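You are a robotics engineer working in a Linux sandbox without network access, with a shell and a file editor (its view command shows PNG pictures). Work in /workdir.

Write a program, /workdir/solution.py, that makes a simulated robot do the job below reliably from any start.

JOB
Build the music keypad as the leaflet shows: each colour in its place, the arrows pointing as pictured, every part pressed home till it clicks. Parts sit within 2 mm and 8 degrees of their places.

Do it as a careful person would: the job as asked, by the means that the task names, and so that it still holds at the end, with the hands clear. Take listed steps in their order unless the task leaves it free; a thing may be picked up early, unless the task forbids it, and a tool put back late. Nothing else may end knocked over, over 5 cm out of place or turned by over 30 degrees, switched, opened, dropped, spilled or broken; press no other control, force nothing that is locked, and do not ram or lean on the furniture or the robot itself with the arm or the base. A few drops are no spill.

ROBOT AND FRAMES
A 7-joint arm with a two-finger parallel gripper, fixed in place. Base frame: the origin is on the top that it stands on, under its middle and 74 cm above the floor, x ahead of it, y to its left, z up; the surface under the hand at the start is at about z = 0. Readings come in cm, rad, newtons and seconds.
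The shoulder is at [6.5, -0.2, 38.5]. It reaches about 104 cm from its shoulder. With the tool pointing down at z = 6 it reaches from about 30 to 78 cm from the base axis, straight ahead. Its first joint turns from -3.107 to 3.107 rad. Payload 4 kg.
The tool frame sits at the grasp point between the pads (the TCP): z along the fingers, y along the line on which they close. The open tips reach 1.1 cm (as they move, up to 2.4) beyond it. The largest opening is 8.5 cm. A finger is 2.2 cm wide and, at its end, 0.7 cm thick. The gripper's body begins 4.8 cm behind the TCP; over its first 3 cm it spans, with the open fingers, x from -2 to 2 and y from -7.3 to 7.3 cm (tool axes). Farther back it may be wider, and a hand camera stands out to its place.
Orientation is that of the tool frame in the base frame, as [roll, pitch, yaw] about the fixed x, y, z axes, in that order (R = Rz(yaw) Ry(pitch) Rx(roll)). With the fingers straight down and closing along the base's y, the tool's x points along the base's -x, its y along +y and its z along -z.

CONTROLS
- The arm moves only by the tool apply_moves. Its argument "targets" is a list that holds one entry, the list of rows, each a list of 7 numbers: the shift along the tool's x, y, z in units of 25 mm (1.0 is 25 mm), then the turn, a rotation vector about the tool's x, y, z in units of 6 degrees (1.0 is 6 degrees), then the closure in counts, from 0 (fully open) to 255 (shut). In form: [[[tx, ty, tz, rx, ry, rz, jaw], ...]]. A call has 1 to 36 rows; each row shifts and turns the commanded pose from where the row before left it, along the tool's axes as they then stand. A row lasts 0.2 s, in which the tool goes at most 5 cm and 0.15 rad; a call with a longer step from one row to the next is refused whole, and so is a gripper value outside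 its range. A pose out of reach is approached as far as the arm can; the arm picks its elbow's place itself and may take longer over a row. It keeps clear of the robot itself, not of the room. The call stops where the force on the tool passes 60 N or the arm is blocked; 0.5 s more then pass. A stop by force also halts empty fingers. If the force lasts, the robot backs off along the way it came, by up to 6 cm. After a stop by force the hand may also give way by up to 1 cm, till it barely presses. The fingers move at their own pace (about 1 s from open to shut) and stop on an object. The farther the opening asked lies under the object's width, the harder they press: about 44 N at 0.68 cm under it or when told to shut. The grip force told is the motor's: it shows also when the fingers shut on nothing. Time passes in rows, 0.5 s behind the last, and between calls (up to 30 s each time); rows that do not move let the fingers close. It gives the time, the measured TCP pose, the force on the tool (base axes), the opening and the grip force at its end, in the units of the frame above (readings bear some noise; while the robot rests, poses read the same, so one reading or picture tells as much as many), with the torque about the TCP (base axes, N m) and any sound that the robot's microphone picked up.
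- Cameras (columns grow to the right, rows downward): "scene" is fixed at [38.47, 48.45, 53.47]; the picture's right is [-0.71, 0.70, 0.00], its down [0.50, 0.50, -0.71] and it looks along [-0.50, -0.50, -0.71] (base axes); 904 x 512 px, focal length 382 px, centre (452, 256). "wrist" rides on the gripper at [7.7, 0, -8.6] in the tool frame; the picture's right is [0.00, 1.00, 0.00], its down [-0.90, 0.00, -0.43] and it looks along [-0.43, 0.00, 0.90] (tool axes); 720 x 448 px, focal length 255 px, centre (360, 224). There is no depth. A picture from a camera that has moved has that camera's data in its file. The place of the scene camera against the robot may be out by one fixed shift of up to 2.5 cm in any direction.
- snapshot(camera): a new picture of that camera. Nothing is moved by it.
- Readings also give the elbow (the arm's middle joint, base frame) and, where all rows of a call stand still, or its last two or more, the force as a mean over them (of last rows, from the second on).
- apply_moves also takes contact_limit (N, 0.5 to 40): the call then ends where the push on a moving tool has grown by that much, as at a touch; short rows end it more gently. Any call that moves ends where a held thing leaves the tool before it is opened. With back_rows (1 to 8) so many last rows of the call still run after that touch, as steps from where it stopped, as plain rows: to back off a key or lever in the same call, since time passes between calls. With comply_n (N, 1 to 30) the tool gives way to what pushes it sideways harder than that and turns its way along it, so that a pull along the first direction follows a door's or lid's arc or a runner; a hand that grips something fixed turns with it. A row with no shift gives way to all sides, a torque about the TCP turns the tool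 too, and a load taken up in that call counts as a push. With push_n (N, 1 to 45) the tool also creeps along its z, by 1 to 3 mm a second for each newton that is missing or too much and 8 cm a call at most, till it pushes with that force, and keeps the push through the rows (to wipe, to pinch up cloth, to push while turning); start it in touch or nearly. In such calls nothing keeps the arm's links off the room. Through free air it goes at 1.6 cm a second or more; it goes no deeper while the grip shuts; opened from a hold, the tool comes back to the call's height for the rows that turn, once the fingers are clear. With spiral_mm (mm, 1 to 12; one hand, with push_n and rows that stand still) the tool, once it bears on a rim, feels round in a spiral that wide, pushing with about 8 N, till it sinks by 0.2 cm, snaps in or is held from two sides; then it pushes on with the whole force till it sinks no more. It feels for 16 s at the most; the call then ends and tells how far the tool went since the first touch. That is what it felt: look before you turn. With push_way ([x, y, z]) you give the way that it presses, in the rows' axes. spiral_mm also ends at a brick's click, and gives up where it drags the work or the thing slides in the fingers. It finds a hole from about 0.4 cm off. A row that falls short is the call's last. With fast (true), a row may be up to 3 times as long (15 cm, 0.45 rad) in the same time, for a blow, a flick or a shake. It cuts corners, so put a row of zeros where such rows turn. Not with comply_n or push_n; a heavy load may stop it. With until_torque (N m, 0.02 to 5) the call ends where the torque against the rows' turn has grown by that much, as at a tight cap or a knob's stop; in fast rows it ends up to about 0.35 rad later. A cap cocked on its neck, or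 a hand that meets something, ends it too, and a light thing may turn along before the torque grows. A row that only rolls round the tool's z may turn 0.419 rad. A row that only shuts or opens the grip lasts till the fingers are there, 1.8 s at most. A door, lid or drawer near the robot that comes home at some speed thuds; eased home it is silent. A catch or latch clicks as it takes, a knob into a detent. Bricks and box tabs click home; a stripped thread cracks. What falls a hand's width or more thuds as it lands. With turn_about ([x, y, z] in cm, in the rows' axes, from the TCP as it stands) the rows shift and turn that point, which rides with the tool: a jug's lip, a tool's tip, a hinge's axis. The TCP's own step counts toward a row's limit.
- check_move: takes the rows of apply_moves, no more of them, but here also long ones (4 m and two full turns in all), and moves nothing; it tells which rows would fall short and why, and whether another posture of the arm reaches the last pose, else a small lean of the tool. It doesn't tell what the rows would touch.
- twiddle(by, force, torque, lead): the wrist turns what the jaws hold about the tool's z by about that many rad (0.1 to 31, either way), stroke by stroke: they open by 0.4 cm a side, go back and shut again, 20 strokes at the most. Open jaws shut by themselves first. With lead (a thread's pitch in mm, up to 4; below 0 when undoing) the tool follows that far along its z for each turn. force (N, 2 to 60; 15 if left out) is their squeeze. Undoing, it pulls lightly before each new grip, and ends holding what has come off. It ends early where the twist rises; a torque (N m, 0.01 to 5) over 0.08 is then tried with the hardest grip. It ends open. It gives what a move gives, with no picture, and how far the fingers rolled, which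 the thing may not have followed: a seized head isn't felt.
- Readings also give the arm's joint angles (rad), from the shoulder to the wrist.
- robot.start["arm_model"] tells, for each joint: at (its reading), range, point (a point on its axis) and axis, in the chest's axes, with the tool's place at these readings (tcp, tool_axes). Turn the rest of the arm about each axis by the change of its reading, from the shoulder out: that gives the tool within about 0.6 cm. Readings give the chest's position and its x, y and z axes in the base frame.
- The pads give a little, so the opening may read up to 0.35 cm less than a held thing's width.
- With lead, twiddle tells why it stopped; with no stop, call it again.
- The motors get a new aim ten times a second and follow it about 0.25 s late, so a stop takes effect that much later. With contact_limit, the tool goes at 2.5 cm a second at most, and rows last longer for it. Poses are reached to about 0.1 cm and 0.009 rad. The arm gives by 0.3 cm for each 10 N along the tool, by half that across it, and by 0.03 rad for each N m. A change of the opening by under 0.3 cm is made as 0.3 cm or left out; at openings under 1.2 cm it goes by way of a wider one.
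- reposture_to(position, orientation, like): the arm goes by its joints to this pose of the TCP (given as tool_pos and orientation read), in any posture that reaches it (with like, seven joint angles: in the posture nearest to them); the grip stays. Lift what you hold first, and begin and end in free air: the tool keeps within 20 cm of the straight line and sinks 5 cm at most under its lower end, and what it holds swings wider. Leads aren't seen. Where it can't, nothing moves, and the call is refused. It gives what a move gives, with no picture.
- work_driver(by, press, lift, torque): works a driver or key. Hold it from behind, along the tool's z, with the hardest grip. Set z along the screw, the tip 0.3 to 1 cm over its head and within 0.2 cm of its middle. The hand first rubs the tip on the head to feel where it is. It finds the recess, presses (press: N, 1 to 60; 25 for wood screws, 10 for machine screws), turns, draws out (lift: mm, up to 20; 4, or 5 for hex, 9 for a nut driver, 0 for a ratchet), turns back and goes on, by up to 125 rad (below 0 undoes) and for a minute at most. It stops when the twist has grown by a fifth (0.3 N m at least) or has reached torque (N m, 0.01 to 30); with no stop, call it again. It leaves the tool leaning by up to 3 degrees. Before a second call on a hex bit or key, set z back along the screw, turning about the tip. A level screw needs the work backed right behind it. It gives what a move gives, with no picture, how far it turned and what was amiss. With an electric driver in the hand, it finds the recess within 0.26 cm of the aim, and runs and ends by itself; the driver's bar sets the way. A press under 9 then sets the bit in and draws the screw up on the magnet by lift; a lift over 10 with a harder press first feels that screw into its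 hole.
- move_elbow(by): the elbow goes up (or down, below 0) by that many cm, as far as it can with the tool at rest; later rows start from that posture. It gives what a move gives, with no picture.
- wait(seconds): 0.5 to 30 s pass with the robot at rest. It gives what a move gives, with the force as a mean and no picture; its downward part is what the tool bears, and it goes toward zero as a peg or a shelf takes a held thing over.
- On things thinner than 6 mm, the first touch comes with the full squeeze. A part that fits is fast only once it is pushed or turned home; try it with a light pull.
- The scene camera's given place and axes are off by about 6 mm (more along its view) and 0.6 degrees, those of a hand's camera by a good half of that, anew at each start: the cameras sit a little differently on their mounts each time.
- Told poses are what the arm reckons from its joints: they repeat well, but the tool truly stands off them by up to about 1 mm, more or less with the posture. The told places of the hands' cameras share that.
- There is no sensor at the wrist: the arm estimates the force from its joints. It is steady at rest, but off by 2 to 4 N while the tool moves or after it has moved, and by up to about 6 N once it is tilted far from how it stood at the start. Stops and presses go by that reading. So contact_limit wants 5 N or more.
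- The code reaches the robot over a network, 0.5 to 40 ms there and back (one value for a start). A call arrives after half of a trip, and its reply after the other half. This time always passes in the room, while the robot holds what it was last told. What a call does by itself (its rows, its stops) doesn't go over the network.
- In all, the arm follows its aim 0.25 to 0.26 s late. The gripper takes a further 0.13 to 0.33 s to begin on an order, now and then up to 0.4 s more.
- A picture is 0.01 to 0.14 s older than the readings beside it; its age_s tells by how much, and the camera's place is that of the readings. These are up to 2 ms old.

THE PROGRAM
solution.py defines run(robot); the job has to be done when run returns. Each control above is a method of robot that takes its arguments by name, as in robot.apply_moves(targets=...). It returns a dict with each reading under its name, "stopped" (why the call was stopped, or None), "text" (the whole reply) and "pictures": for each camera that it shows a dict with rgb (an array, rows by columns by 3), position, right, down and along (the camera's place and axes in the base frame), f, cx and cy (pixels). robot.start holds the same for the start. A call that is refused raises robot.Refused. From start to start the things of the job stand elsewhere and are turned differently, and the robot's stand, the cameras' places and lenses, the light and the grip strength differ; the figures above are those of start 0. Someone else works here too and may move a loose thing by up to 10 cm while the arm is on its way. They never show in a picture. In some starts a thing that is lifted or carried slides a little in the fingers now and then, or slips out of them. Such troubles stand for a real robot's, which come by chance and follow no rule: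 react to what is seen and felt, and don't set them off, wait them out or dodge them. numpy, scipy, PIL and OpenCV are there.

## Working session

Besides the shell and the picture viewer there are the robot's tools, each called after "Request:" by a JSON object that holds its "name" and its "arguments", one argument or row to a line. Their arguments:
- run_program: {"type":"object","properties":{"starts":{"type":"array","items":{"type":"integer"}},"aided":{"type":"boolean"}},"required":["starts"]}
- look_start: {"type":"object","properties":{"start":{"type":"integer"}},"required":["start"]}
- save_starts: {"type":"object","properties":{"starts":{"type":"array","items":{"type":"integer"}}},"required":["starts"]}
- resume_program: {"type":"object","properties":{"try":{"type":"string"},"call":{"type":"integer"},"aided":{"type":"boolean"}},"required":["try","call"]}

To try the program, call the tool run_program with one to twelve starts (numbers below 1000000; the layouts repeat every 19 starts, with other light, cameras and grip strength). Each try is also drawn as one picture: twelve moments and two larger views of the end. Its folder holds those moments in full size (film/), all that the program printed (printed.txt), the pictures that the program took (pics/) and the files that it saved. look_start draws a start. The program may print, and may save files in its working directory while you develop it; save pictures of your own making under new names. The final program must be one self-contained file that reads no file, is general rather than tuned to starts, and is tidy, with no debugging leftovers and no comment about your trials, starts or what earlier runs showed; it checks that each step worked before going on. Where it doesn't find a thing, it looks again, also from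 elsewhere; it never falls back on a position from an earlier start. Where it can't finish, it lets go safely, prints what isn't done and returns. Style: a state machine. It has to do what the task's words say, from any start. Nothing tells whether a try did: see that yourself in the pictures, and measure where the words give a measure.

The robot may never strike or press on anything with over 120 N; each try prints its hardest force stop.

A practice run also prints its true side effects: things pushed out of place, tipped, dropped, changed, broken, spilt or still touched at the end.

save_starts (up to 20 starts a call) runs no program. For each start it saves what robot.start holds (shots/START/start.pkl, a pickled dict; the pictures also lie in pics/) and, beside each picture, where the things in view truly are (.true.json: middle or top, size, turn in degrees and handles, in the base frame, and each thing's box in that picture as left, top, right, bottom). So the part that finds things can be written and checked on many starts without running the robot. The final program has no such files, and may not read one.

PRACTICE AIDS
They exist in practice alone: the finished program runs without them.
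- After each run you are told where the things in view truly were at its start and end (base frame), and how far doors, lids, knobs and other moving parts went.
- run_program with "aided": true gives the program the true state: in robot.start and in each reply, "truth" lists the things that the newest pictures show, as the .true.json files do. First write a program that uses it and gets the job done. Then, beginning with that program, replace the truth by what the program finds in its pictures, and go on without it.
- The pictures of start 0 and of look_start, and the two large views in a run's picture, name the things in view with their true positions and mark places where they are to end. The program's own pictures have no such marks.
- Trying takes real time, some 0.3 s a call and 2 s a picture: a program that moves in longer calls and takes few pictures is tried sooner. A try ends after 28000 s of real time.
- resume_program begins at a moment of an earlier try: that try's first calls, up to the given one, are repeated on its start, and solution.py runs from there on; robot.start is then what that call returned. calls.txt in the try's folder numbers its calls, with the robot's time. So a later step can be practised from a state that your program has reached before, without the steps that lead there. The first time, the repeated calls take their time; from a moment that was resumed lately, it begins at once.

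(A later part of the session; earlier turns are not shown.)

```bash
cd /workdir && cat src/f_parts.py src/g_plan.py
```

```text
# --------------------------------------------------------------------------------- the parts

PLAY = [np.array([(-0.245, -0.37), (0.37, 0), (-0.245, 0.37)])]
SKIP = [np.array([(-0.357, -0.33), (0.19, 0), (-0.357, 0.33)]), SQUARE * (0.063, 0.33) + (0.297, 0)]
BACK = [-outline for outline in SKIP]
RECORD = [CIRCLE * 0.325]


@dataclass
class Kind:
    """What the parts of one sort have in common."""
    seat: float             # height of its foot when it is home
    entry: float            # how far above that it can first touch the case
    width: float
    grip: float             # height of the finger tips above its foot while it is fitted
    band: tuple             # where the pads hold well: half its length, from and to which height
    faces: int              # ways round in which it can be gripped
    rests: tuple            # tilts at which it can lie, in degrees
    landings: tuple         # tilts at which it may be let go
    drop: float             # how far above the table it may be let go


SWITCH = Kind(0.9, 0.8, 1.56, 0.56, (0.7, 0.82, 0.88), 4, (0, 34, 77, 112, 138, 180), (0, 34, 77), 0.0)
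CAP = Kind(2.37, 0.35, 1.8, 0.25, (0.7, 0.1, 0.7), 4, (0, 101, 180), (0, 25, 101), 0.25)
KNOB = Kind(1.7, 1.1, 2.2, 0.5, (0.1, 0.3, 1.5), 24, (0, 90, 180), (0, 20, 90), 0.25)


@dataclass(eq=False)
class Part:
    name: str
    colour: str
    kind: Kind
    shape: Shape
    x: float                # its place along the case
    turns: int              # ways round in which it may sit
    pose: np.ndarray = None
    clicked: bool = False
    home: bool = False

    def seat(self, case):
        return case @ shift(self.x, 0, self.kind.seat)

    def middle(self):
        return np.array([0, 0, self.shape.corners()[:, 2].max() / 2])

    def lowest(self, pose):
        return apply(pose, self.shape.corners())[:, 2].min()


def leaflet_parts():
    """The parts in the leaflet's order; the case's x runs toward the knob."""
    parts = [Part(f'{colour} switch', colour, SWITCH, switch_shape(), x, 4)
             for colour, x in zip(('blue', 'red', 'yellow', 'green'), SOCKETS)]
    return parts + [Part('teal cap', 'teal', CAP, cap_shape(BACK), SOCKETS[0], 1),
                    Part('white cap', 'grey', CAP, cap_shape(PLAY, ANY), SOCKETS[1], 1),
                    Part('pink cap', 'pink', CAP, cap_shape(RECORD), SOCKETS[2], 4),
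                    Part('orange cap', 'orange', CAP, cap_shape(SKIP), SOCKETS[3], 1),
                    Part('knob', 'grey', KNOB, knob_shape(), SHAFT, 24)]


def tilt(pose):
    return np.arccos(np.clip(pose[2, 2], -1, 1))


def triangulate(views, pixels):
    rays = [unit(view.camera[:3, :3] @ np.r_[pixel - view.centre, view.focal])
            for view, pixel in zip(views, pixels)]
    across = [np.eye(3) - np.outer(ray, ray) for ray in rays]
    return np.linalg.solve(sum(across), sum(matrix @ view.eye for matrix, view in zip(across, views)))


class Patch:
    """The square of a view around a point, with each pixel's evidence for each paint."""

    def __init__(self, view, colour, point):
        self.view = view
        self.size = 2 * int(2.0 * view.scale(point))
        self.play = self.size // 5
        self.corner = np.round(view.project(point)) - self.size // 2
        steps = np.arange(-self.play, self.size + self.play)
        pixels = self.corner + np.dstack(np.meshgrid(steps, steps))
        free = view.sample(view.free, pixels)
        own = np.maximum(view.loose(colour), 0.62 * view.loose('grey'))     # gloss looks grey
        off_keypad = 1 - view.keypad
        maps = {OWN: own - (1 - own) * (0.4 + 0.6 * off_keypad),
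                DARK: (ramp(-view.light, 0.9, 0.6) - 0.5) * off_keypad,
                ANY: (0.9 * (1 - view.colour['wood']) - 0.1) * off_keypad}
        self.evidence = {paint: view.sample(image, pixels) * free for paint, image in maps.items()}
        coloured = (view.sample(view.loose(colour), pixels) * free).sum()
        self.total = max(coloured, 1.8 * view.scale(point) ** 2)

    def scores(self, shape, pose):
        """How well the shape explains the patch, for each shift within the play."""
        paints = shape.draw(pose, self.view, self.corner, self.size)
        return sum(cv2.matchTemplate(evidence, (paints == paint).astype(np.float32), cv2.TM_CCORR)
                   for paint, evidence in self.evidence.items()) / self.total

    def score(self, shape, pose):
        return self.scores(shape, pose)[self.play, self.play]

    def best(self, shape, pose):
        _, score, _, at = cv2.minMaxLoc(self.scores(shape, pose))
        return score, np.array(at) - self.play


def icon_match(shape, pose, views):
    """How well the dark print on a cap's top agrees with its icon, from -1 to 1."""
    axis = np.arange(-13, 14) * 0.04
    inked = np.zeros((len(axis), len(axis)), np.uint8)
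    for mark in shape.marks:
        cv2.fillConvexPoly(inked, ((mark[:, 1::-1] / 0.04 + 13) * 16).round().astype(np.int32), 1, shift=4)
    face = apply(pose, level_grid(axis, axis, CAP_TOP))
    return np.mean([np.corrcoef(-view.sample(view.rgb, view.project(face)).sum(-1).ravel() + 1e-6 * inked.ravel(),
                                blur(inked.astype(np.float32), 1).ravel())[0, 1] for view in views])


def settle(part, pose, views, others=(), reaches=(3, 2, 1.5, 1.2)):
    """Fits a part that lies still; it is held to its tilt, and to the table if it is near that."""
    lying = 0.1 < tilt(pose) < 3
    on_table = part.lowest(pose) < 0.35
    if on_table:
        pose = shift(z=-part.lowest(pose)) @ pose
    yaw = np.arctan2(pose[1, 2], pose[0, 2])
    sway = 0.0 if on_table else 0.05
    spin = 0.3 if lying or part.kind is not KNOB else 0.0
    slack = (1, 1, 0.05 if on_table else 1, sway, 0.05 if lying else sway, spin)
    return fit(part.shape, pose, views, slack, reaches, others, turn(z=yaw)[:3, :3])


def estimate(part, views, point, others=()):
    """The pose of a part near the point, however it lies, and how sure that is."""
    patches = [Patch(view, part.colour, point) for view in views]
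    centre, trials = part.middle(), [(0, None, None)]
    expected = UP if part.pose is None else part.pose[:3, 2]
    for rest in np.radians(part.kind.rests):
        whole = 360 if 0 < rest < np.pi else 360 / part.kind.faces
        guesses = []
        for yaw in np.radians(np.arange(0, whole, 7.5)):
            pose = shift(*point) @ turn(z=yaw) @ turn(y=rest) @ shift(*-centre)
            scores, offsets = zip(*(patch.best(part.shape, pose) for patch in patches))
            guesses.append((np.mean(scores), pose, offsets))
        for _, pose, offsets in sorted(guesses, key=lambda guess: -guess[0])[:3 if whole > 90 else 1]:
            there = triangulate(views, [view.project(point) + offset for view, offset in zip(views, offsets)])
            for quarter in range(4 if part.shape.marks and rest == 0 else 1):
                guess = shift(*there - point) @ pose @ turn(z=quarter * np.pi / 2)
                try:
                    found = settle(part, guess, views, others)
                    edges = np.mean([support(part.shape, found, view, others)[0] for view in views])
                except Trouble:
                    continue
                area = np.mean([patch.score(part.shape, found) for patch in patches])
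                icon = icon_match(part.shape, found, views) - 0.6 if part.shape.marks and rest == 0 else 0
                trials.append(((min(area, 1.2) + edges + icon) / 2 + 0.03 * found[:3, 2] @ expected, found, (round(np.degrees(rest)), area, edges, icon)))
    estimate.trials = sorted(trials, key=lambda trial: -trial[0])
    sure, pose, _ = max(trials, key=lambda trial: trial[0])
    return pose, sure


# ---------------------------------------------------------------------------------- planning

MAX_LEAN = np.radians(56)
JAW_PLAYS = (1.3, 0.7)      # how much wider than a part the jaws open to take it


def lean(pose):
    return np.arccos(np.clip(-pose[2, 2], -1, 1))


def hovering(pose):
    """The pose lifted straight up to the height at which the hand may travel."""
    return shift(z=max(0, TRAVEL_HEIGHT + 0.01 - pose[2, 3])) @ pose


def cheapest_first(choices):
    """Tuples that begin with a cost, in its order and without the impossible ones."""
    return sorted((choice for choice in choices if np.isfinite(choice[0])),
                  key=lambda choice: choice[0])


@dataclass
class Plan:
    """Where the hand takes a part, and where it lets go of it."""
    grip: np.ndarray            # the tool's pose in the part's frame
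    turned: np.ndarray          # which way round the part is taken
    opening: float
    release: np.ndarray = None  # the tool's pose where the part is set down; None if it is fitted
    rough: bool = False         # the grip is not square on the part's faces

    def pick(self, pose):
        return pose @ self.turned @ self.grip


def fitting_grips(kind):
    """Grips across the case that leave the part's foot free, a little off the seated neighbour."""
    for slant, side in itertools.product(np.radians((0, 8, -8, 16, -16, 24, -24)), (0, np.pi)):
        corner = np.sign(slant) * PAD_HALF
        low = shift(0.45, 0, kind.grip)
        if slant:
            low = shift(corner * np.exp(-abs(slant) / 0.3), 0, kind.grip - 0.08)
        tips = low @ turn(y=slant) @ shift(-corner) @ turn(z=side) @ DOWN
        yield tips @ shift(z=-tip_reach(kind.width))


@functools.cache
def turning_grip(part, slant, before, after):
    """A slanted grip that clears the table at both tilts of the part, behind the share it covers."""
    half, low, high = part.kind.band
    face = np.array([(x, 0, z) for x in np.linspace(-half, half, 9) for z in np.linspace(low, high, 5)])
    tilts = [shift(z=-part.lowest(turn(y=angle))) @ turn(y=angle) for angle in (before, after)]
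    best = 0, None
    for aside, depth in itertools.product(np.linspace(-1, 1, 11), np.arange(-0.3, 0.8, 0.05)):
        tips = shift(*part.middle()) @ turn(y=slant) @ DOWN @ shift(aside, 0, depth)
        ends = apply(tips, [(-PAD_HALF, 0, 0), (PAD_HALF, 0, 0)])
        gaps = [apply(lying, ends)[:, 2].min() for lying in tilts]
        if gaps[0] > 0.2 and gaps[1] > 0.15 - part.kind.drop:
            x, _, z = apply(inverse(tips), face).T
            covered = np.mean(ramp(-abs(x), -PAD_HALF, 0.3) * ramp(-z, 0, 0.3)) - 0.02 * abs(aside)
            if covered > best[0]:
                best = covered, tips @ shift(z=-tip_reach(part.kind.width))
    return best


class Planner:
    """Chooses poses that the arm can reach and at which the hand is clear of things."""

    def __init__(self, room, things, failed):
        self.room, self.things, self.failed = room, things, failed

    def effort(self, *poses):
        if any(lean(pose) > MAX_LEAN for pose in poses):
            return np.inf
        for pose, failed in itertools.product(poses, self.failed):
            if norm(place(pose) - place(failed)) < 1.5 and apart(pose, failed)[1] < 0.2:
                return np.inf
        return max(strain(pose) for pose in poses) + 3 * lean(poses[0])

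    def is_clear(self, low, high, width, blocks=()):
        poses = [low, *line(low, high, 1.0)]
        return clearance([*self.room, *blocks], poses, hand_balls(width)) > 0

    def viewpoint(self, point, ahead, distances, width, roll, roll_weight, unlike=None):
        """A pose whose camera sees the point, lying that far ahead of the fingers' line."""
        choices = []
        slants, spins = (0, 0.3, 0.55, -0.25, -0.5), np.arange(-10, 11) * 0.25
        for distance, slant, spin in itertools.product(distances, slants, spins):
            pose = (shift(*point) @ turn(z=bearing(point)) @ turn(y=slant) @ turn(z=spin)
                    @ DOWN @ shift(-ahead, 0, -distance))
            eye = place(pose @ TOLD_MOUNT)
            cost = self.effort(pose) + 0.15 * distance + roll_weight * abs(spin - roll)
            if unlike is not None:
                cost += 25 * max(0, 0.33 - norm(unit(eye - point) - unit(unlike - point)))
            if pose[2, 3] > TRAVEL_HEIGHT - 1:
                choices.append((cost, pose, eye))
        for _, pose, eye in cheapest_first(choices):
            if self.is_clear(pose, pose, width) and not hidden(point, eye, self.room[1:]):
                return pose
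        raise Trouble('no place to look from')

    def opening(self, pick, width):
        """How wide the jaws may open to take only a thing of that width; 0 if there is no room."""
        bulky = [block for block in self.things if block.half[0] > 0.4]
        between = np.vstack([pad_balls(0), pad_balls(width / 2)])
        if clearance([TABLE, *bulky], pick, between) > 0:
            for play in JAW_PLAYS:
                if self.is_clear(pick, backed_off(pick), width + play, self.things):
                    return width + play
        return 0

    def fitting(self, part, pose, case):
        """The easiest plan that takes the part straight to its seat, behind its cost."""
        choices = []
        for grip in fitting_grips(part.kind):
            seated = part.seat(case) @ grip
            cost = self.effort(seated, hovering(seated)) + 6 * lean(seated) - 0.2 * grip[0, 0]
            if np.isfinite(cost) and self.is_clear(seated, hovering(seated), part.kind.width + 1):
                for k in range(part.turns):
                    turned = turn(z=2 * np.pi * k / part.turns)
                    pick = pose @ turned @ grip
                    if abs(pick[2, 1]) < 0.15:
                        choices.append((cost + self.effort(pick, backed_off(pick)), grip, turned))
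        for cost, grip, turned in cheapest_first(choices):
            if opening := self.opening(pose @ turned @ grip, part.kind.width):
                return cost, Plan(grip, turned, opening)
        return np.inf, None

    def placings(self, part, grip, lying, spot):
        """Tool poses that set the part down on the spot as it is to lie, each behind its cost."""
        for yaw in np.arange(24) * np.pi / 12:
            pose = shift(*spot[:2], -part.lowest(lying)) @ turn(z=bearing(spot) + yaw) @ lying
            release = pose @ grip
            sideways = abs(np.sin(yaw)) * lean(release)
            yield self.effort(release, hovering(release)) + sideways, release

    def can_release(self, release):
        return self.is_clear(shift(z=0.6) @ release, hovering(release), 3.2, self.things)

    def turnings(self, part, pose):
        """Ways to take the part and tip it toward upright: cost, plan, and the tilts from and to."""
        for k in range(part.kind.faces):
            turned = turn(z=2 * np.pi * k / part.kind.faces)
            if abs((pose @ turned)[2, 1]) > 0.15 or (k % (part.kind.faces // 4) and part.turns > 4
                                                     and not 0.5 < tilt(pose) < 2.6):
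                continue
            before = round(float(np.arctan2(-(pose @ turned)[2, 0], pose[2, 2])), 2)
            goals = {(sign * after, 4 * after) for after in np.radians(part.kind.landings)
                     for sign in (1, -1) if after < max(0.1, abs(before) - 0.3)}
            goals |= {(before, 4 * abs(before) + 3)} if abs(before) > 0.1 else set()
            slants = {sign * angle for angle in np.radians((0, 15, 30, 38, 45, 52)) for sign in (1, -1)}
            for (after, still_to_do), slant in itertools.product(goals, slants):
                if abs(wrap(slant - before + after)) > MAX_LEAN:
                    continue
                covered, grip = turning_grip(part, slant - before, before, after)
                if covered > 0.3:
                    pick = pose @ turned @ grip
                    cost = self.effort(pick, backed_off(pick)) + still_to_do - 3 * covered
                    if np.isfinite(cost) and (opening := self.opening(pick, part.kind.width)):
                        yield cost, Plan(grip, turned, opening), before, after

    def leads_on(self, part, pose, case):
        """Whether a part that is let go in that pose can then be fitted or tipped further."""
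        angle = np.arctan2(-pose[2, 0], pose[2, 2])
        rest = min(np.radians(part.kind.rests), key=lambda rest: abs(rest - abs(angle)))
        pose = pose @ turn(y=np.sign(angle) * rest - angle)
        pose = shift(z=-part.lowest(pose)) @ pose
        return bool(self.fitting(part, pose, case)[1]) or any(
            abs(after) < abs(before) - 0.3 for _, _, before, after in self.turnings(part, pose))

    def moving(self, part, pose, case, spot):
        """The best plan that sets the part down on the spot, better placed for being fitted."""
        choices = [(cost + more, replace(plan, release=release))
                   for cost, plan, _, after in self.turnings(part, pose)
                   for more, release in self.placings(part, plan.grip, turn(y=after), spot)]
        plans = (plan for _, plan in cheapest_first(choices) if self.can_release(plan.release))
        plans = list(itertools.islice(plans, 120))
        for plan in plans:
            placed = plan.release @ inverse(plan.grip)
            if self.leads_on(part, placed if tilt(placed) > 0.1 else placed @ inverse(plan.turned), case):
                return plan
        return plans[0] if plans else None

    def putting(self, part, grip, pose, spot):
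        """A tool pose that sets the part down on the spot, tilted as it is in the given pose."""
        lying = shift(*-place(pose)) @ pose
        for _, release in cheapest_first(self.placings(part, grip, lying, spot)):
            if self.can_release(release):
                return release
        raise Trouble(f'no way to set the {part.name} down')

    def clearing(self, part, pose, spot):
        """A plan that takes a hemmed-in or crooked part by any two sides, to set it down free."""
        centre = apply(pose, part.middle())
        corners = apply(pose, part.shape.corners()) - centre
        choices = []
        for yaw, slant in itertools.product(np.arange(24) * np.pi / 12, (0, 0.3, -0.3, 0.6, -0.6)):
            axes = turn(z=yaw) @ turn(y=slant) @ DOWN
            across = corners @ axes[:3, 1]
            width = np.ptp(across)
            middle = shift(*centre) @ axes @ shift(0, across.min() + width / 2, -tip_reach(width))
            cost = self.effort(middle, backed_off(middle)) + 2 * width
            for aside, depth in itertools.product(np.arange(-3, 4) * 0.35, np.arange(-1, 5) * 0.16):
                pick = middle @ shift(aside, 0, depth)
                choices.append((cost + 3 * aside ** 2 - 6 * min(depth, 0.5), pick, max(width, 1.6)))
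        for _, pick, width in cheapest_first(choices):
            if opening := self.opening(pick, width):
                grip = inverse(pose) @ pick
                return Plan(grip, np.eye(4), opening, self.putting(part, grip, pose, spot), rough=True)
        self.failed.clear()
        raise Trouble(f'no way to take the {part.name}')
```

```bash
cd /workdir && cat src/h_job.py
```

```text
# ------------------------------------------------------------------------- the state machine

SURVEY_HEIGHT, SURVEY_RADIUS = 35.0, 36.0   # above the leaflet and short of the wall
WORK_MIDDLE = (5, -29, 0)                   # in the leaflet's frame
TOUCH = 6.5                                 # newtons that count as a touch
FULL_PRESS = 50.0
SURE = 0.45                                 # from this match on, a pose is believed
MAX_TROUBLES = 24                           # for each part


class Job:
    """Each state is a method that returns the next state."""

    def __init__(self, robot):
        self.robot, self.arm = robot, Arm(robot)
        self.parts = leaflet_parts()
        self.room = [TABLE, *STAND]
        self.mount, self.calibrated = np.eye(4), False
        self.wood = self.leaflet = self.case = None
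        self.overviews, self.spots = [], []
        self.failed = []                # tool poses that did not work for this part
        self.part = self.plan = None
        self.views = []                 # the close views of the part
        self.held = None                # the part's pose in the tool frame
        self.vague = False              # the part's pose is known only roughly
        self.hold_width = 0.0
        self.loose = False              # the part did not go home under the fingers
        self.troubles = self.moves = self.misses = self.slides = self.inspections = 0

    def run(self):
        state = self.survey
        while state:
            try:
                state = state()
            except (Trouble, self.robot.Refused) as trouble:
                print(f'{state.__name__}: {trouble}')
                self.troubles += 1
                if state == self.give_up:
                    break
                patience = MAX_TROUBLES + 2 * self.holding()
                state = self.recover if self.troubles <= patience else self.give_up
        missing = [part.name for part in self.parts if not part.home]
        print('Not fitted: ' + ', '.join(missing) if missing else 'The keypad is built.')

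    # ---- what the states share

    def picture(self):
        reply = self.robot.snapshot(camera='wrist')
        self.arm.listen(reply)
        view = View(reply['pictures']['wrist'], self.arm.width)
        view.set_mount(self.mount)
        view.mask_hand(3 if self.calibrated else 12)
        return view

    def look(self):
        view = self.picture()
        view.sort_colours(self.wood)
        if self.calibrated:
            view.mask_keypad(self.case, self.seated())
        self.note_spots(view)
        return view

    def in_sight(self, view, point):
        return on_table(self.leaflet, point) and not hidden(point, view.eye, self.room[1:-1])

    def note_spots(self, view):
        """Replaces what is known of the loose parts wherever the view shows the table."""
        def shown(point):
            around = view.project(point + 1.5 * np.c_[SQUARE, np.zeros(4)])
            return view.sample(view.free, around).min() > 0.9 and self.in_sight(view, point)

        wanted = {part.colour for part in self.parts if not part.home}
        fresh = [spot for colour in wanted for spot in find_spots(view, colour) if self.in_sight(view, spot.point)]
        if self.held is not None:
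            in_hand = view.project(place(view.tool @ self.held))
            fresh = [spot for spot in fresh if norm(view.project(spot.point) - in_hand) > 30]
        for spot in fresh:
            spot.range = norm(spot.point - view.eye)
        for old in self.spots:
            again = [spot for spot in fresh if spot.colour == old.colour and norm(spot.point - old.point) < 2.5]
            if again and old.range < 0.6 * again[0].range:
                again[0].point, again[0].range = old.point, old.range
            if not again and old.colour in wanted and not (shown(old.point) and norm(old.point - view.eye) < 60):
                fresh.append(old)
        self.spots = fresh

    def on_case(self, point, margin=0.0):
        return self.case is not None and (abs(apply(inverse(self.case), point)[:2]) < np.add(CASE_HALF, margin)).all()

    def seated(self, case=None):
        case = self.case if case is None else case
        return [(part.shape, part.seat(case)) for part in self.parts if part.home]

    def keypad(self):
        """The shapes and poses of the case and of what is seated in it."""
        return [(CASE, self.case), *self.seated()]

    def is_neighbour(self, spot):
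        """Whether a spot is a loose thing other than the part that is being worked on."""
        if self.on_case(spot.point) or spot.score < 0.5:
            return False
        if self.part is None or self.part.pose is None:
            return True
        gap = norm(spot.point - apply(self.part.pose, self.part.middle()))
        return gap > (1.9 if spot.colour in (self.part.colour, 'grey') else 1.3)

    def planner(self):
        things = [Block(shift(*spot.point), (0.55, 0.55, 0.3), 0.6)
                  for spot in self.spots if self.is_neighbour(spot)]
        if self.case is not None:
            things.append(Block(self.case, (*CASE_HALF, CASE_TOP), 0.03))
            things.append(Block(self.case @ shift(SHAFT), (0.3, 0.3, SHAFT_TOP), 0.0))
            things += [Block(seat @ shift(z=low[0, 2]), (low[:, 0].max(),) * 2 + (high[0, 2] - low[0, 2],), 0.05)
                       for shape, seat in self.seated() for low, high, _ in shape.solids[-2:]]
        return Planner(self.room, things, self.failed)

    def go(self, goal):
        try:
            self.arm.travel(goal, self.room)
        except Trouble:
            if self.held is not None:
                self.check_hold()
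            self.failed.append(goal)
            raise

    def look_at(self, point, ahead, distances, roll=None, unlike=None):
        wish = (to_polar(self.arm.aim)[3], 0.3) if roll is None else (roll, 3.0)
        width = self.arm.width if self.held is not None else 3.2
        if self.held is None:
            self.arm.set_jaws(width)
        self.go(self.planner().viewpoint(point, ahead, distances, width, *wish, unlike))
        return self.look()

    def look_around(self, near=None):
        """Views from high up, first around a point and then all over the table."""
        points = [apply(self.leaflet, (x, y, 0)) for y in (-22, -42) for x in (5, -20, 30)]
        points.sort(key=lambda point: norm(point - (place(self.arm.pose) if near is None else near)))
        for point in points if near is None else [np.r_[near[:2], 0], *points]:
            for roll in (1.7, -1.7) if to_polar(self.arm.aim)[3] > 0 else (-1.7, 1.7):
                try:
                    pose = self.planner().viewpoint(point, 3, (17 + 2 * (self.troubles % 4), 30), 3.2, roll, 3.0)
                except Trouble:
                    continue
                self.go(pose)
                yield self.look()

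    def holding(self):
        return self.arm.jaw > 250 and self.arm.width > 0.7

    def check_hold(self):
        if not self.holding():
            raise Trouble(f'the {self.part.name} slipped out')

    def lift(self):
        if self.arm.pose[2, 3] < TRAVEL_HEIGHT - 0.3:
            self.arm.straight(hovering(self.arm.aim))

    def let_go(self):
        """Takes the load off the tool, opens the jaws a little and draws them back."""
        arm = self.arm
        arm.follow([shift(z=0.02) @ arm.pose] * 2, pressing=True)
        width = max(arm.width, self.part.kind.width)
        arm.move_jaws(width + 0.9)
        self.held = None
        if arm.width < width + 0.4:
            arm.move_jaws(width + 1.3)
        arm.straight(backed_off(arm.aim))

    def touch_down(self, goal, beyond):
        """Sinks slowly to the goal and a little beyond.  Tells whether something was met."""
        return not self.arm.straight(shift(z=-beyond) @ goal, 0.2, pressing=True, contact_limit=TOUCH)

    def bear_down(self, force):
        """Presses down in steps, till a click or till that force.  Tells whether it clicked."""
        arm = self.arm
        for _ in range(12):
            if self.clicked() or arm.force[2] > force - 4:
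                break
            if not arm.follow([shift(z=-0.35) @ arm.aim] * 2, pressing=True):
                break
        return self.clicked()

    def clicked(self):
        return 'snap' in self.arm.heard or 'click' in self.arm.heard

    def case_in(self, view):
        """The case's pose in a view, wherever it lies, or None."""
        guess = guess_case(view, lambda point: self.in_sight(view, point))
        trials = []
        for pose in () if guess is None else (guess, guess @ turn(z=np.pi)):
            try:
                pose, sure = fit_case(pose, view, self.seated(pose), (8, 5, 3), 0.3)
                pose, sure = fit_case(pose, view, self.seated(pose), (2, 1.5), 0.1 if self.calibrated else 0.3)
            except Trouble:
                continue
            trials.append((sure + sum(self.shows_home(view, part, pose) for part in self.parts if part.home), sure, pose))
        _, sure, pose = max(trials, key=lambda trial: trial[0], default=(0, 0, None))
        return pose if sure > 0.5 else None

    def track_case(self, view, nearer):
        """Measures the case anew.  Tells whether it is still about where it was."""
        try:
            pose, sure = fit_case(self.case, view, self.seated() + nearer)
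        except Trouble:
            return False
        self.sure = sure
        if sure > 0.5:
            self.case = pose
        return sure > 0.5

    def shows_home(self, view, part, case):
        """The share of a part's top that has its colour, with the part taken to be in its seat."""
        top = part.shape.solids[-2 if part.kind is SWITCH else -1][1] * (0.8, 0.8, 1)
        return view.sample(view.colour[part.colour], view.project(apply(part.seat(case), top))).mean()

    def in_seat(self, part, pose):
        error = inverse(part.seat(self.case)) @ pose
        twist = wrap(heading(error) * part.turns) / part.turns
        return norm(place(error)[:2]) < 0.2 and abs(error[2, 3]) < 0.35 and max(tilt(error), abs(twist)) < 0.15

    def seen_in_seat(self, part, view):
        """Whether the view shows the part in its seat: its edges, its colour and its icon."""
        others = [(shape, seat) for shape, seat in self.seated() if shape is not part.shape]
        slack = (0.2, 0.2, 0.08, 0, 0, 0.05)
        pose = fit(part.shape, part.seat(self.case), [view], slack, (3, 2, 1.5), others)
        shares = [support(part.shape, pose, view, others)[0], self.shows_home(view, part, self.case)]
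        if part.shape.marks:
            shares.append(icon_match(part.shape, pose, [view]))
        self.share = np.round(shares, 2), place(inverse(part.seat(self.case)) @ pose)
        return min(shares) > 0.4 and self.in_seat(part, pose)

    def has_slid(self, view):
        """Whether the opening or the view shows that the part has shifted in the fingers."""
        pose = fit(self.part.shape, view.tool @ self.held, [view], (0.3, 0.1, 0, 0, 0, 0),
                   (3, 2, 1.5, 1.2), axes=view.tool[:3, :3])
        offset = norm(place(pose) - place(view.tool @ self.held))
        self.seen = place(inverse(view.tool) @ pose) - place(self.held), support(self.part.shape, pose, view)[0]
        return (offset > 0.11 or abs(self.arm.width - self.hold_width) > 0.08
                or support(self.part.shape, pose, view)[0] < 0.55)

    def free_spot(self):
        """A bare place on the table, in easy reach and near the hand."""
        choices = []
        for x, y in itertools.product(range(-28, 38, 2), range(-50, -17, 2)):
            point = apply(self.leaflet, (x, y, 0))
            gap = min([norm(spot.point - point) for spot in self.spots if spot.score > 0.5], default=99)
            if gap < 5 or self.on_case(point, 5) or min(block.distance(point + 8 * UP) for block in STAND) < 12:
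                continue
            disc = point + level_grid(*[np.linspace(-5.5, 5.5, 45)] * 2, 0)
            rough = []
            for view in self.overviews:
                pixels = view.project(disc)
                if view.sample(view.free, pixels).min() > 0.9 and not hidden(point, view.eye, STAND):
                    rough.append(np.ptp(view.sample(view.light, pixels)))
            choices.append((20 * max(0.25, np.median(rough) if rough else 0.6) + 0.5 * max(0, 8 - gap)
                            + 0.3 * abs(norm(point[:2] - BASE_AXIS) - 47)
                            + 0.08 * norm(point - place(self.case)), point))
        if not choices:
            raise Trouble('no free place on the table')
        return min(choices, key=lambda choice: choice[0])[1]

    # ---- the states

    def survey(self):
        """Looks over the table from high up, for the leaflet and the loose things."""
        arm = self.arm
        arm.set_jaws(0)
        start = to_polar(arm.pose)
        side = 1 if arm.reply['joint angles'][6] > 0 else -1
        arm.straight(shift(z=SURVEY_HEIGHT - arm.pose[2, 3]) @ arm.aim, 4)
        inward = (SURVEY_RADIUS - start[1]) * np.array([np.cos(start[0]), np.sin(start[0])])
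        arm.straight(shift(*inward) @ arm.aim, 4)
        arm.unfold([start[0], SURVEY_RADIUS, SURVEY_HEIGHT, 1.9 * side, 0, 0])

        def overview(toward, roll):
            arm.travel(from_polar([toward, SURVEY_RADIUS, SURVEY_HEIGHT, roll, 0, 0]), self.room)
            self.overviews.append(self.picture())
            if self.wood is not None:
                self.overviews[-1].sort_colours(self.wood)

        for roll in (1.9 * side, 0, -1.9 * side):
            overview(start[0], roll)
        self.wood = table_colour(self.overviews)
        for view in self.overviews:
            view.sort_colours(self.wood)
        votes, leaflet = find_leaflet(self.overviews)
        for fallback in (0.0, 1.0, -1.0):
            if votes > 28:
                break
            for _ in range(2):
                overview(np.clip(bearing(place(leaflet)), -1.6, 1.6) if votes > 6 else fallback, -1.6 * side)
                side = -side
            side = -side
            votes, leaflet = find_leaflet(self.overviews)
        if votes < 12:
            raise Trouble('the leaflet is not in sight')
        self.leaflet, self.votes = leaflet, votes
        self.room = [TABLE, *STAND, *leaflet_blocks(leaflet)]
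        for offset in (-0.3, 0.3):
            overview(bearing(apply(leaflet, WORK_MIDDLE)) + offset * side, -1.6 * side * np.sign(-offset))
        for view in self.overviews:
            self.note_spots(view)
        return self.find_case

    def find_case(self):
        self.relocate_case()
        if not self.calibrated:
            return self.calibrate
        return self.next_part if self.held is None else self.carry

    def relocate_case(self):
        """Finds the case from afar and measures it from near by."""
        known = self.overviews[::-1] if self.case is None else []
        for view in itertools.chain(known, self.look_around(None if self.case is None else place(self.case))):
            guess = guess_case(view, lambda point: self.in_sight(view, point))
            if guess is None:
                continue
            pose = self.case_in(self.look_at(apply(guess, CASE_TOP * UP), 4, (10, 14, 19)))
            if pose is not None:
                self.case = pose
                return
            self.case = guess
        raise Trouble('the case is not in sight')

    def calibrate(self):
        """Finds the camera's true place on the hand, by looking at the case from all round."""
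        side = 1 if to_polar(self.arm.aim)[3] > 0 else -1
        views, poses = [], []
        for roll, ahead, distance in ((2, 6, 7), (2, 1, 12), (0.7, 7, 8), (-0.7, 2, 7), (-2, 7, 13), (-2, 2, 7)):
            middle = apply(self.case, CASE_TOP * UP)
            view = self.look_at(middle, ahead, (distance, distance + 4, distance + 9), side * roll)
            pose = self.case_in(view)
            if pose is not None:
                self.case = pose
                views.append(view)
                poses.append(pose)
        if len(views) < 4:
            raise Trouble('the case was lost from sight')
        mount, case, errors = calibrate(views, poses)
        self.errors = errors
        if max(errors) > 0.15:
            raise Trouble('the case moved while it was looked at')
        self.mount, self.case, self.calibrated = mount, case, True
        return self.next_part

    def next_part(self):
        part = next((part for part in self.parts if not part.home), None)
        if part is not self.part:
            self.part, self.failed, self.loose = part, [], False
            self.troubles = self.moves = self.slides = 0
            self.arm.heard = ''
        return self.seek if part else self.inspect

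    def seek(self):
        """Goes through the spots of the part's colour, and looks around if none of them is it."""
        part = self.part
        near = None if part.pose is None else place(part.pose)
        search, tried, best = None, [], (0, None, [])

        def promise(spot):
            if part.pose is None:
                return spot.score - 0.3 * self.on_case(spot.point)
            return spot.score - 0.04 * norm(spot.point - near)

        for looks in itertools.count():
            least = 0.6 if looks < 2 and part.pose is None else 0.08 if looks else 0.3
            while best[0] < SURE and (spots := [
                    spot for spot in self.spots if spot.colour == part.colour and spot.score > least
                    and all(norm(spot.point - point) > 1.5 for point in tried)]):
                tried.append(max(spots, key=promise).point)
                best = max(best, self.measure(tried[-1]), key=lambda found: found[0])
            search = search or self.look_around(tried[0] if tried else near)
            if best[0] >= SURE or next(search, None) is None:
                break
        self.sure = best[0]
        if best[0] < 0.25:
            self.troubles += 4
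            raise Trouble(f'the {part.name} is not in sight')
        self.vague, part.pose, self.views = best[0] < SURE, best[1], best[2]
        return self.choose

    def measure(self, point):
        """Looks at a spot from two sides: how surely it is the part, its pose, and the views."""
        part, views, pixels = self.part, [], []
        for ahead, roll in ((6.5, None), (0.5, None), (1.5, 1.8), (1.5, -1.8)):
            view = self.look_at(point, ahead, (6.5, 10, 15), roll, views[0].eye if views else None)
            height = 0.9 + CASE_TOP * self.on_case(point)
            near = [(view.ground(view.project(spot.point), height), spot.score)
                    for spot in find_spots(view, part.colour)]
            near = [(other, score) for other, score in near if norm((other - point)[:2]) < 3]
            if near:
                point = max(near, key=lambda spot: spot[1] - 0.15 * norm(spot[0] - point))[0]
                views.append(view)
                pixels.append(view.project(point))
            if len(views) == 2 or (not views and (part.pose is None or roll)):
                break
        if len(views) < 2:
            return 0, None, views
        point = triangulate(views, pixels)
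        pose, sure = estimate(part, views, point, self.keypad())
        rivals = [other for other in self.parts if other.colour == part.colour and other is not part]
        if any(estimate(other, views, point, self.keypad())[1] > sure for other in rivals if not other.home):
            return 0, None, views
        return sure, pose, views

    def choose(self):
        """Plans to fit the part at once or, where that cannot be done, to set it down better."""
        part = self.part
        raised = part.lowest(part.pose) > 0.35
        if self.on_case(place(part.pose), 3) and not any(
                self.track_case(view, [(part.shape, part.pose)]) for view in self.views):
            self.relocate_case()
        if self.in_seat(part, part.pose) and not (self.loose or self.vague):
            part.home = part.clicked
            return self.next_part if part.home else self.press
        if raised and part.clicked:
            self.relocate_case()
            raise Trouble(f'the {part.name} has clicked but is not seen in its seat')
        planner, spot = self.planner(), self.free_spot()
        cost, self.plan = np.inf, None
        if not self.vague:
            cost, self.plan = planner.fitting(part, part.pose, self.case)
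            if raised or cost > (np.inf if self.moves else 4.5) or self.plan is None:
                self.plan = planner.moving(part, part.pose, self.case, spot) or self.plan
        self.plan = self.plan or planner.clearing(part, part.pose, spot)
        return self.grasp

    def grasp(self):
        arm, part, plan = self.arm, self.part, self.plan
        arm.set_jaws(plan.opening)
        self.go(backed_off(plan.pick(part.pose)))
        view = self.look()
        if not plan.rough:
            pose = settle(part, part.pose, [*self.views, view], self.keypad())
            self.sure = support(part.shape, pose, view, self.keypad())[0]
            if self.sure < 0.45:
                self.failed += [plan.pick(part.pose)] * (self.troubles % 2)
                raise Trouble(f'the {part.name} is no longer where it was')
            part.pose = pose
        pick = plan.pick(part.pose)
        self.failed.append(pick)
        arm.straight(pick @ shift(z=-2.2))
        if not arm.straight(pick, 0.5, contact_limit=TOUCH + 1) and apart(arm.pose, pick)[0] > 0.2:
            raise Trouble('the fingers met something')
        arm.move_jaws(0)
        least = part.kind.width - (0.06 if part.kind is SWITCH else 0.25) if plan.release is None else 0.7
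        if not least < arm.width < plan.opening - 0.3:
            self.let_go()
            raise Trouble(f'the {part.name} was not gripped well')
        self.failed.pop()
        self.held, self.hold_width = inverse(arm.pose) @ part.pose @ plan.turned, arm.width
        if not plan.rough:
            self.held[:3, :3], self.held[1, 3] = inverse(plan.grip)[:3, :3], 0
        self.spots = [spot for spot in self.spots if self.is_neighbour(spot)]
        self.misses, self.loose, part.clicked, arm.heard = 0, False, False, ''
        self.lift()
        self.check_hold()
        return self.carry if plan.release is None else self.set_down

    def carry(self):
        self.go(hovering(self.part.seat(self.case) @ inverse(self.held)))
        return self.insert

    def insert(self):
        """Measures the case once more, and pushes the held part into its seat."""
        arm, part = self.arm, self.part
        self.check_hold()
        view = self.look()
        if not self.track_case(view, [(part.shape, view.tool @ self.held)]):
            return self.find_case
        if self.has_slid(view):
            self.slides += 1
            if self.slides % 3:
                raise Trouble(f'the {part.name} slid in the fingers')
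        goal = part.seat(self.case) @ inverse(self.held)
        arm.straight(shift(z=part.kind.entry + 0.4) @ goal, 1.0)
        self.check_hold()
        self.touch_down(goal, 0.6)
        self.height = arm.pose[2, 3] - goal[2, 3]
        self.check_hold()
        self.bear_down(14 if part.kind is SWITCH else 24)
        height = self.height2 = arm.pose[2, 3] - goal[2, 3]
        if self.clicked() or -0.4 < height < (0.4 if part.kind is SWITCH else 0.3):
            part.pose = part.seat(self.case)
            self.let_go()
            return self.verify
        self.misses += 1
        arm.follow([shift(z=0.02) @ arm.pose], pressing=True)
        self.lift()
        if self.misses > 1:
            raise Trouble(f'the {part.name} does not go in')
        return self.insert

    def press(self):
        """Presses a part that is in its seat home with the shut fingers."""
        arm, part, planner = self.arm, self.part, self.planner()
        top = part.seat(self.case) @ shift(z=2 * part.middle()[2] - part.kind.grip)
        goal = min((top @ grip for grip in fitting_grips(part.kind)), key=lambda pose: (
            planner.effort(pose, hovering(pose)) + 6 * lean(pose) + 0.3 * apart(pose, arm.aim)[1]))
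        arm.set_jaws(0)
        self.go(hovering(goal))
        arm.move_jaws(0)
        arm.straight(shift(z=0.7) @ goal, 1.0)
        self.touch_down(goal, 0.8)
        self.bear_down(FULL_PRESS)
        height = self.height2 = arm.pose[2, 3] - goal[2, 3]
        arm.follow([shift(z=0.02) @ arm.pose] * 2, pressing=True)
        self.lift()
        if not self.clicked():
            self.misses += 1
            self.loose = height > 0.2
            if self.loose or (self.misses < 3 and height > -0.4):
                raise Trouble(f'the {part.name} did not click')
            part.clicked = height > -0.4
        return self.verify

    def verify(self):
        """Checks in a picture that the part is in its seat, the right way round."""
        part = self.part
        part.clicked |= self.clicked()
        self.arm.move_jaws(3.0)
        view = self.look()
        if not self.track_case(view, [(part.shape, part.seat(self.case))]):
            return self.find_case
        if not self.seen_in_seat(part, view):
            raise Trouble(f'the {part.name} is not seen in its seat')
        part.home = part.clicked
        return self.next_part if part.home else self.press

    def set_down(self):
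        arm, part, release = self.arm, self.part, self.plan.release
        self.go(hovering(release))
        arm.straight(shift(z=1.2) @ release)
        self.check_hold()
        self.touch_down(release, 0.8)
        part.pose = arm.pose @ self.held
        self.let_go()
        self.spots.append(Spot(part.colour, apply(part.pose, part.middle()), 1.0))
        self.moves += 1
        if self.moves > 8:
            raise Trouble(f'the {part.name} is still not ready to be fitted')
        return self.seek

    def recover(self):
        """Draws back after a step that did not work, and finds where to go on."""
        arm, part = self.arm, self.part
        arm.reset_aim()
        if self.leaflet is None:
            return self.survey
        if self.held is None and arm.pose[2, 3] < TRAVEL_HEIGHT - 0.3:
            arm.straight(backed_off(arm.aim))
        self.lift()
        if self.held is not None:
            if self.holding():
                return self.put_aside
            part.pose, self.held = arm.pose @ self.held, None
            part.clicked = self.clicked()
            self.spots = [spot for spot in self.spots if spot.colour != part.colour]
        return self.next_part if self.calibrated else self.find_case

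    def put_aside(self):
        """Sets the held part down as it is, to take it anew."""
        self.plan.release = self.planner().putting(
            self.part, inverse(self.held), self.arm.pose @ self.held, self.free_spot())
        return self.set_down

    def inspect(self):
        """Looks over the finished keypad; a part that two views miss is sought again."""
        doubted = [part for part in self.parts if part.kind is not SWITCH]
        for roll in (0.8, -0.8):
            view = self.look_at(apply(self.case, CASE_TOP * UP), 4, (9, 13, 18), roll)
            if not self.track_case(view, []):
                self.relocate_case()
                raise Trouble('the keypad was not where it had been')
            doubted = [part for part in doubted if not self.seen_in_seat(part, view)]
            if not doubted:
                return None
        self.inspections += 1
        for part in doubted:
            part.home = False
        return self.next_part if self.inspections < 3 else None

    def give_up(self):
        """Lowers what is still held till it touches, lets go and lifts the hand clear."""
        self.arm.reset_aim()
        if self.held is not None and self.holding():
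            self.touch_down(shift(z=-self.part.lowest(self.arm.aim @ self.held)) @ self.arm.aim, 0.5)
            self.let_go()
        self.lift()
        return None


def run(robot):
    Job(robot).run()
```

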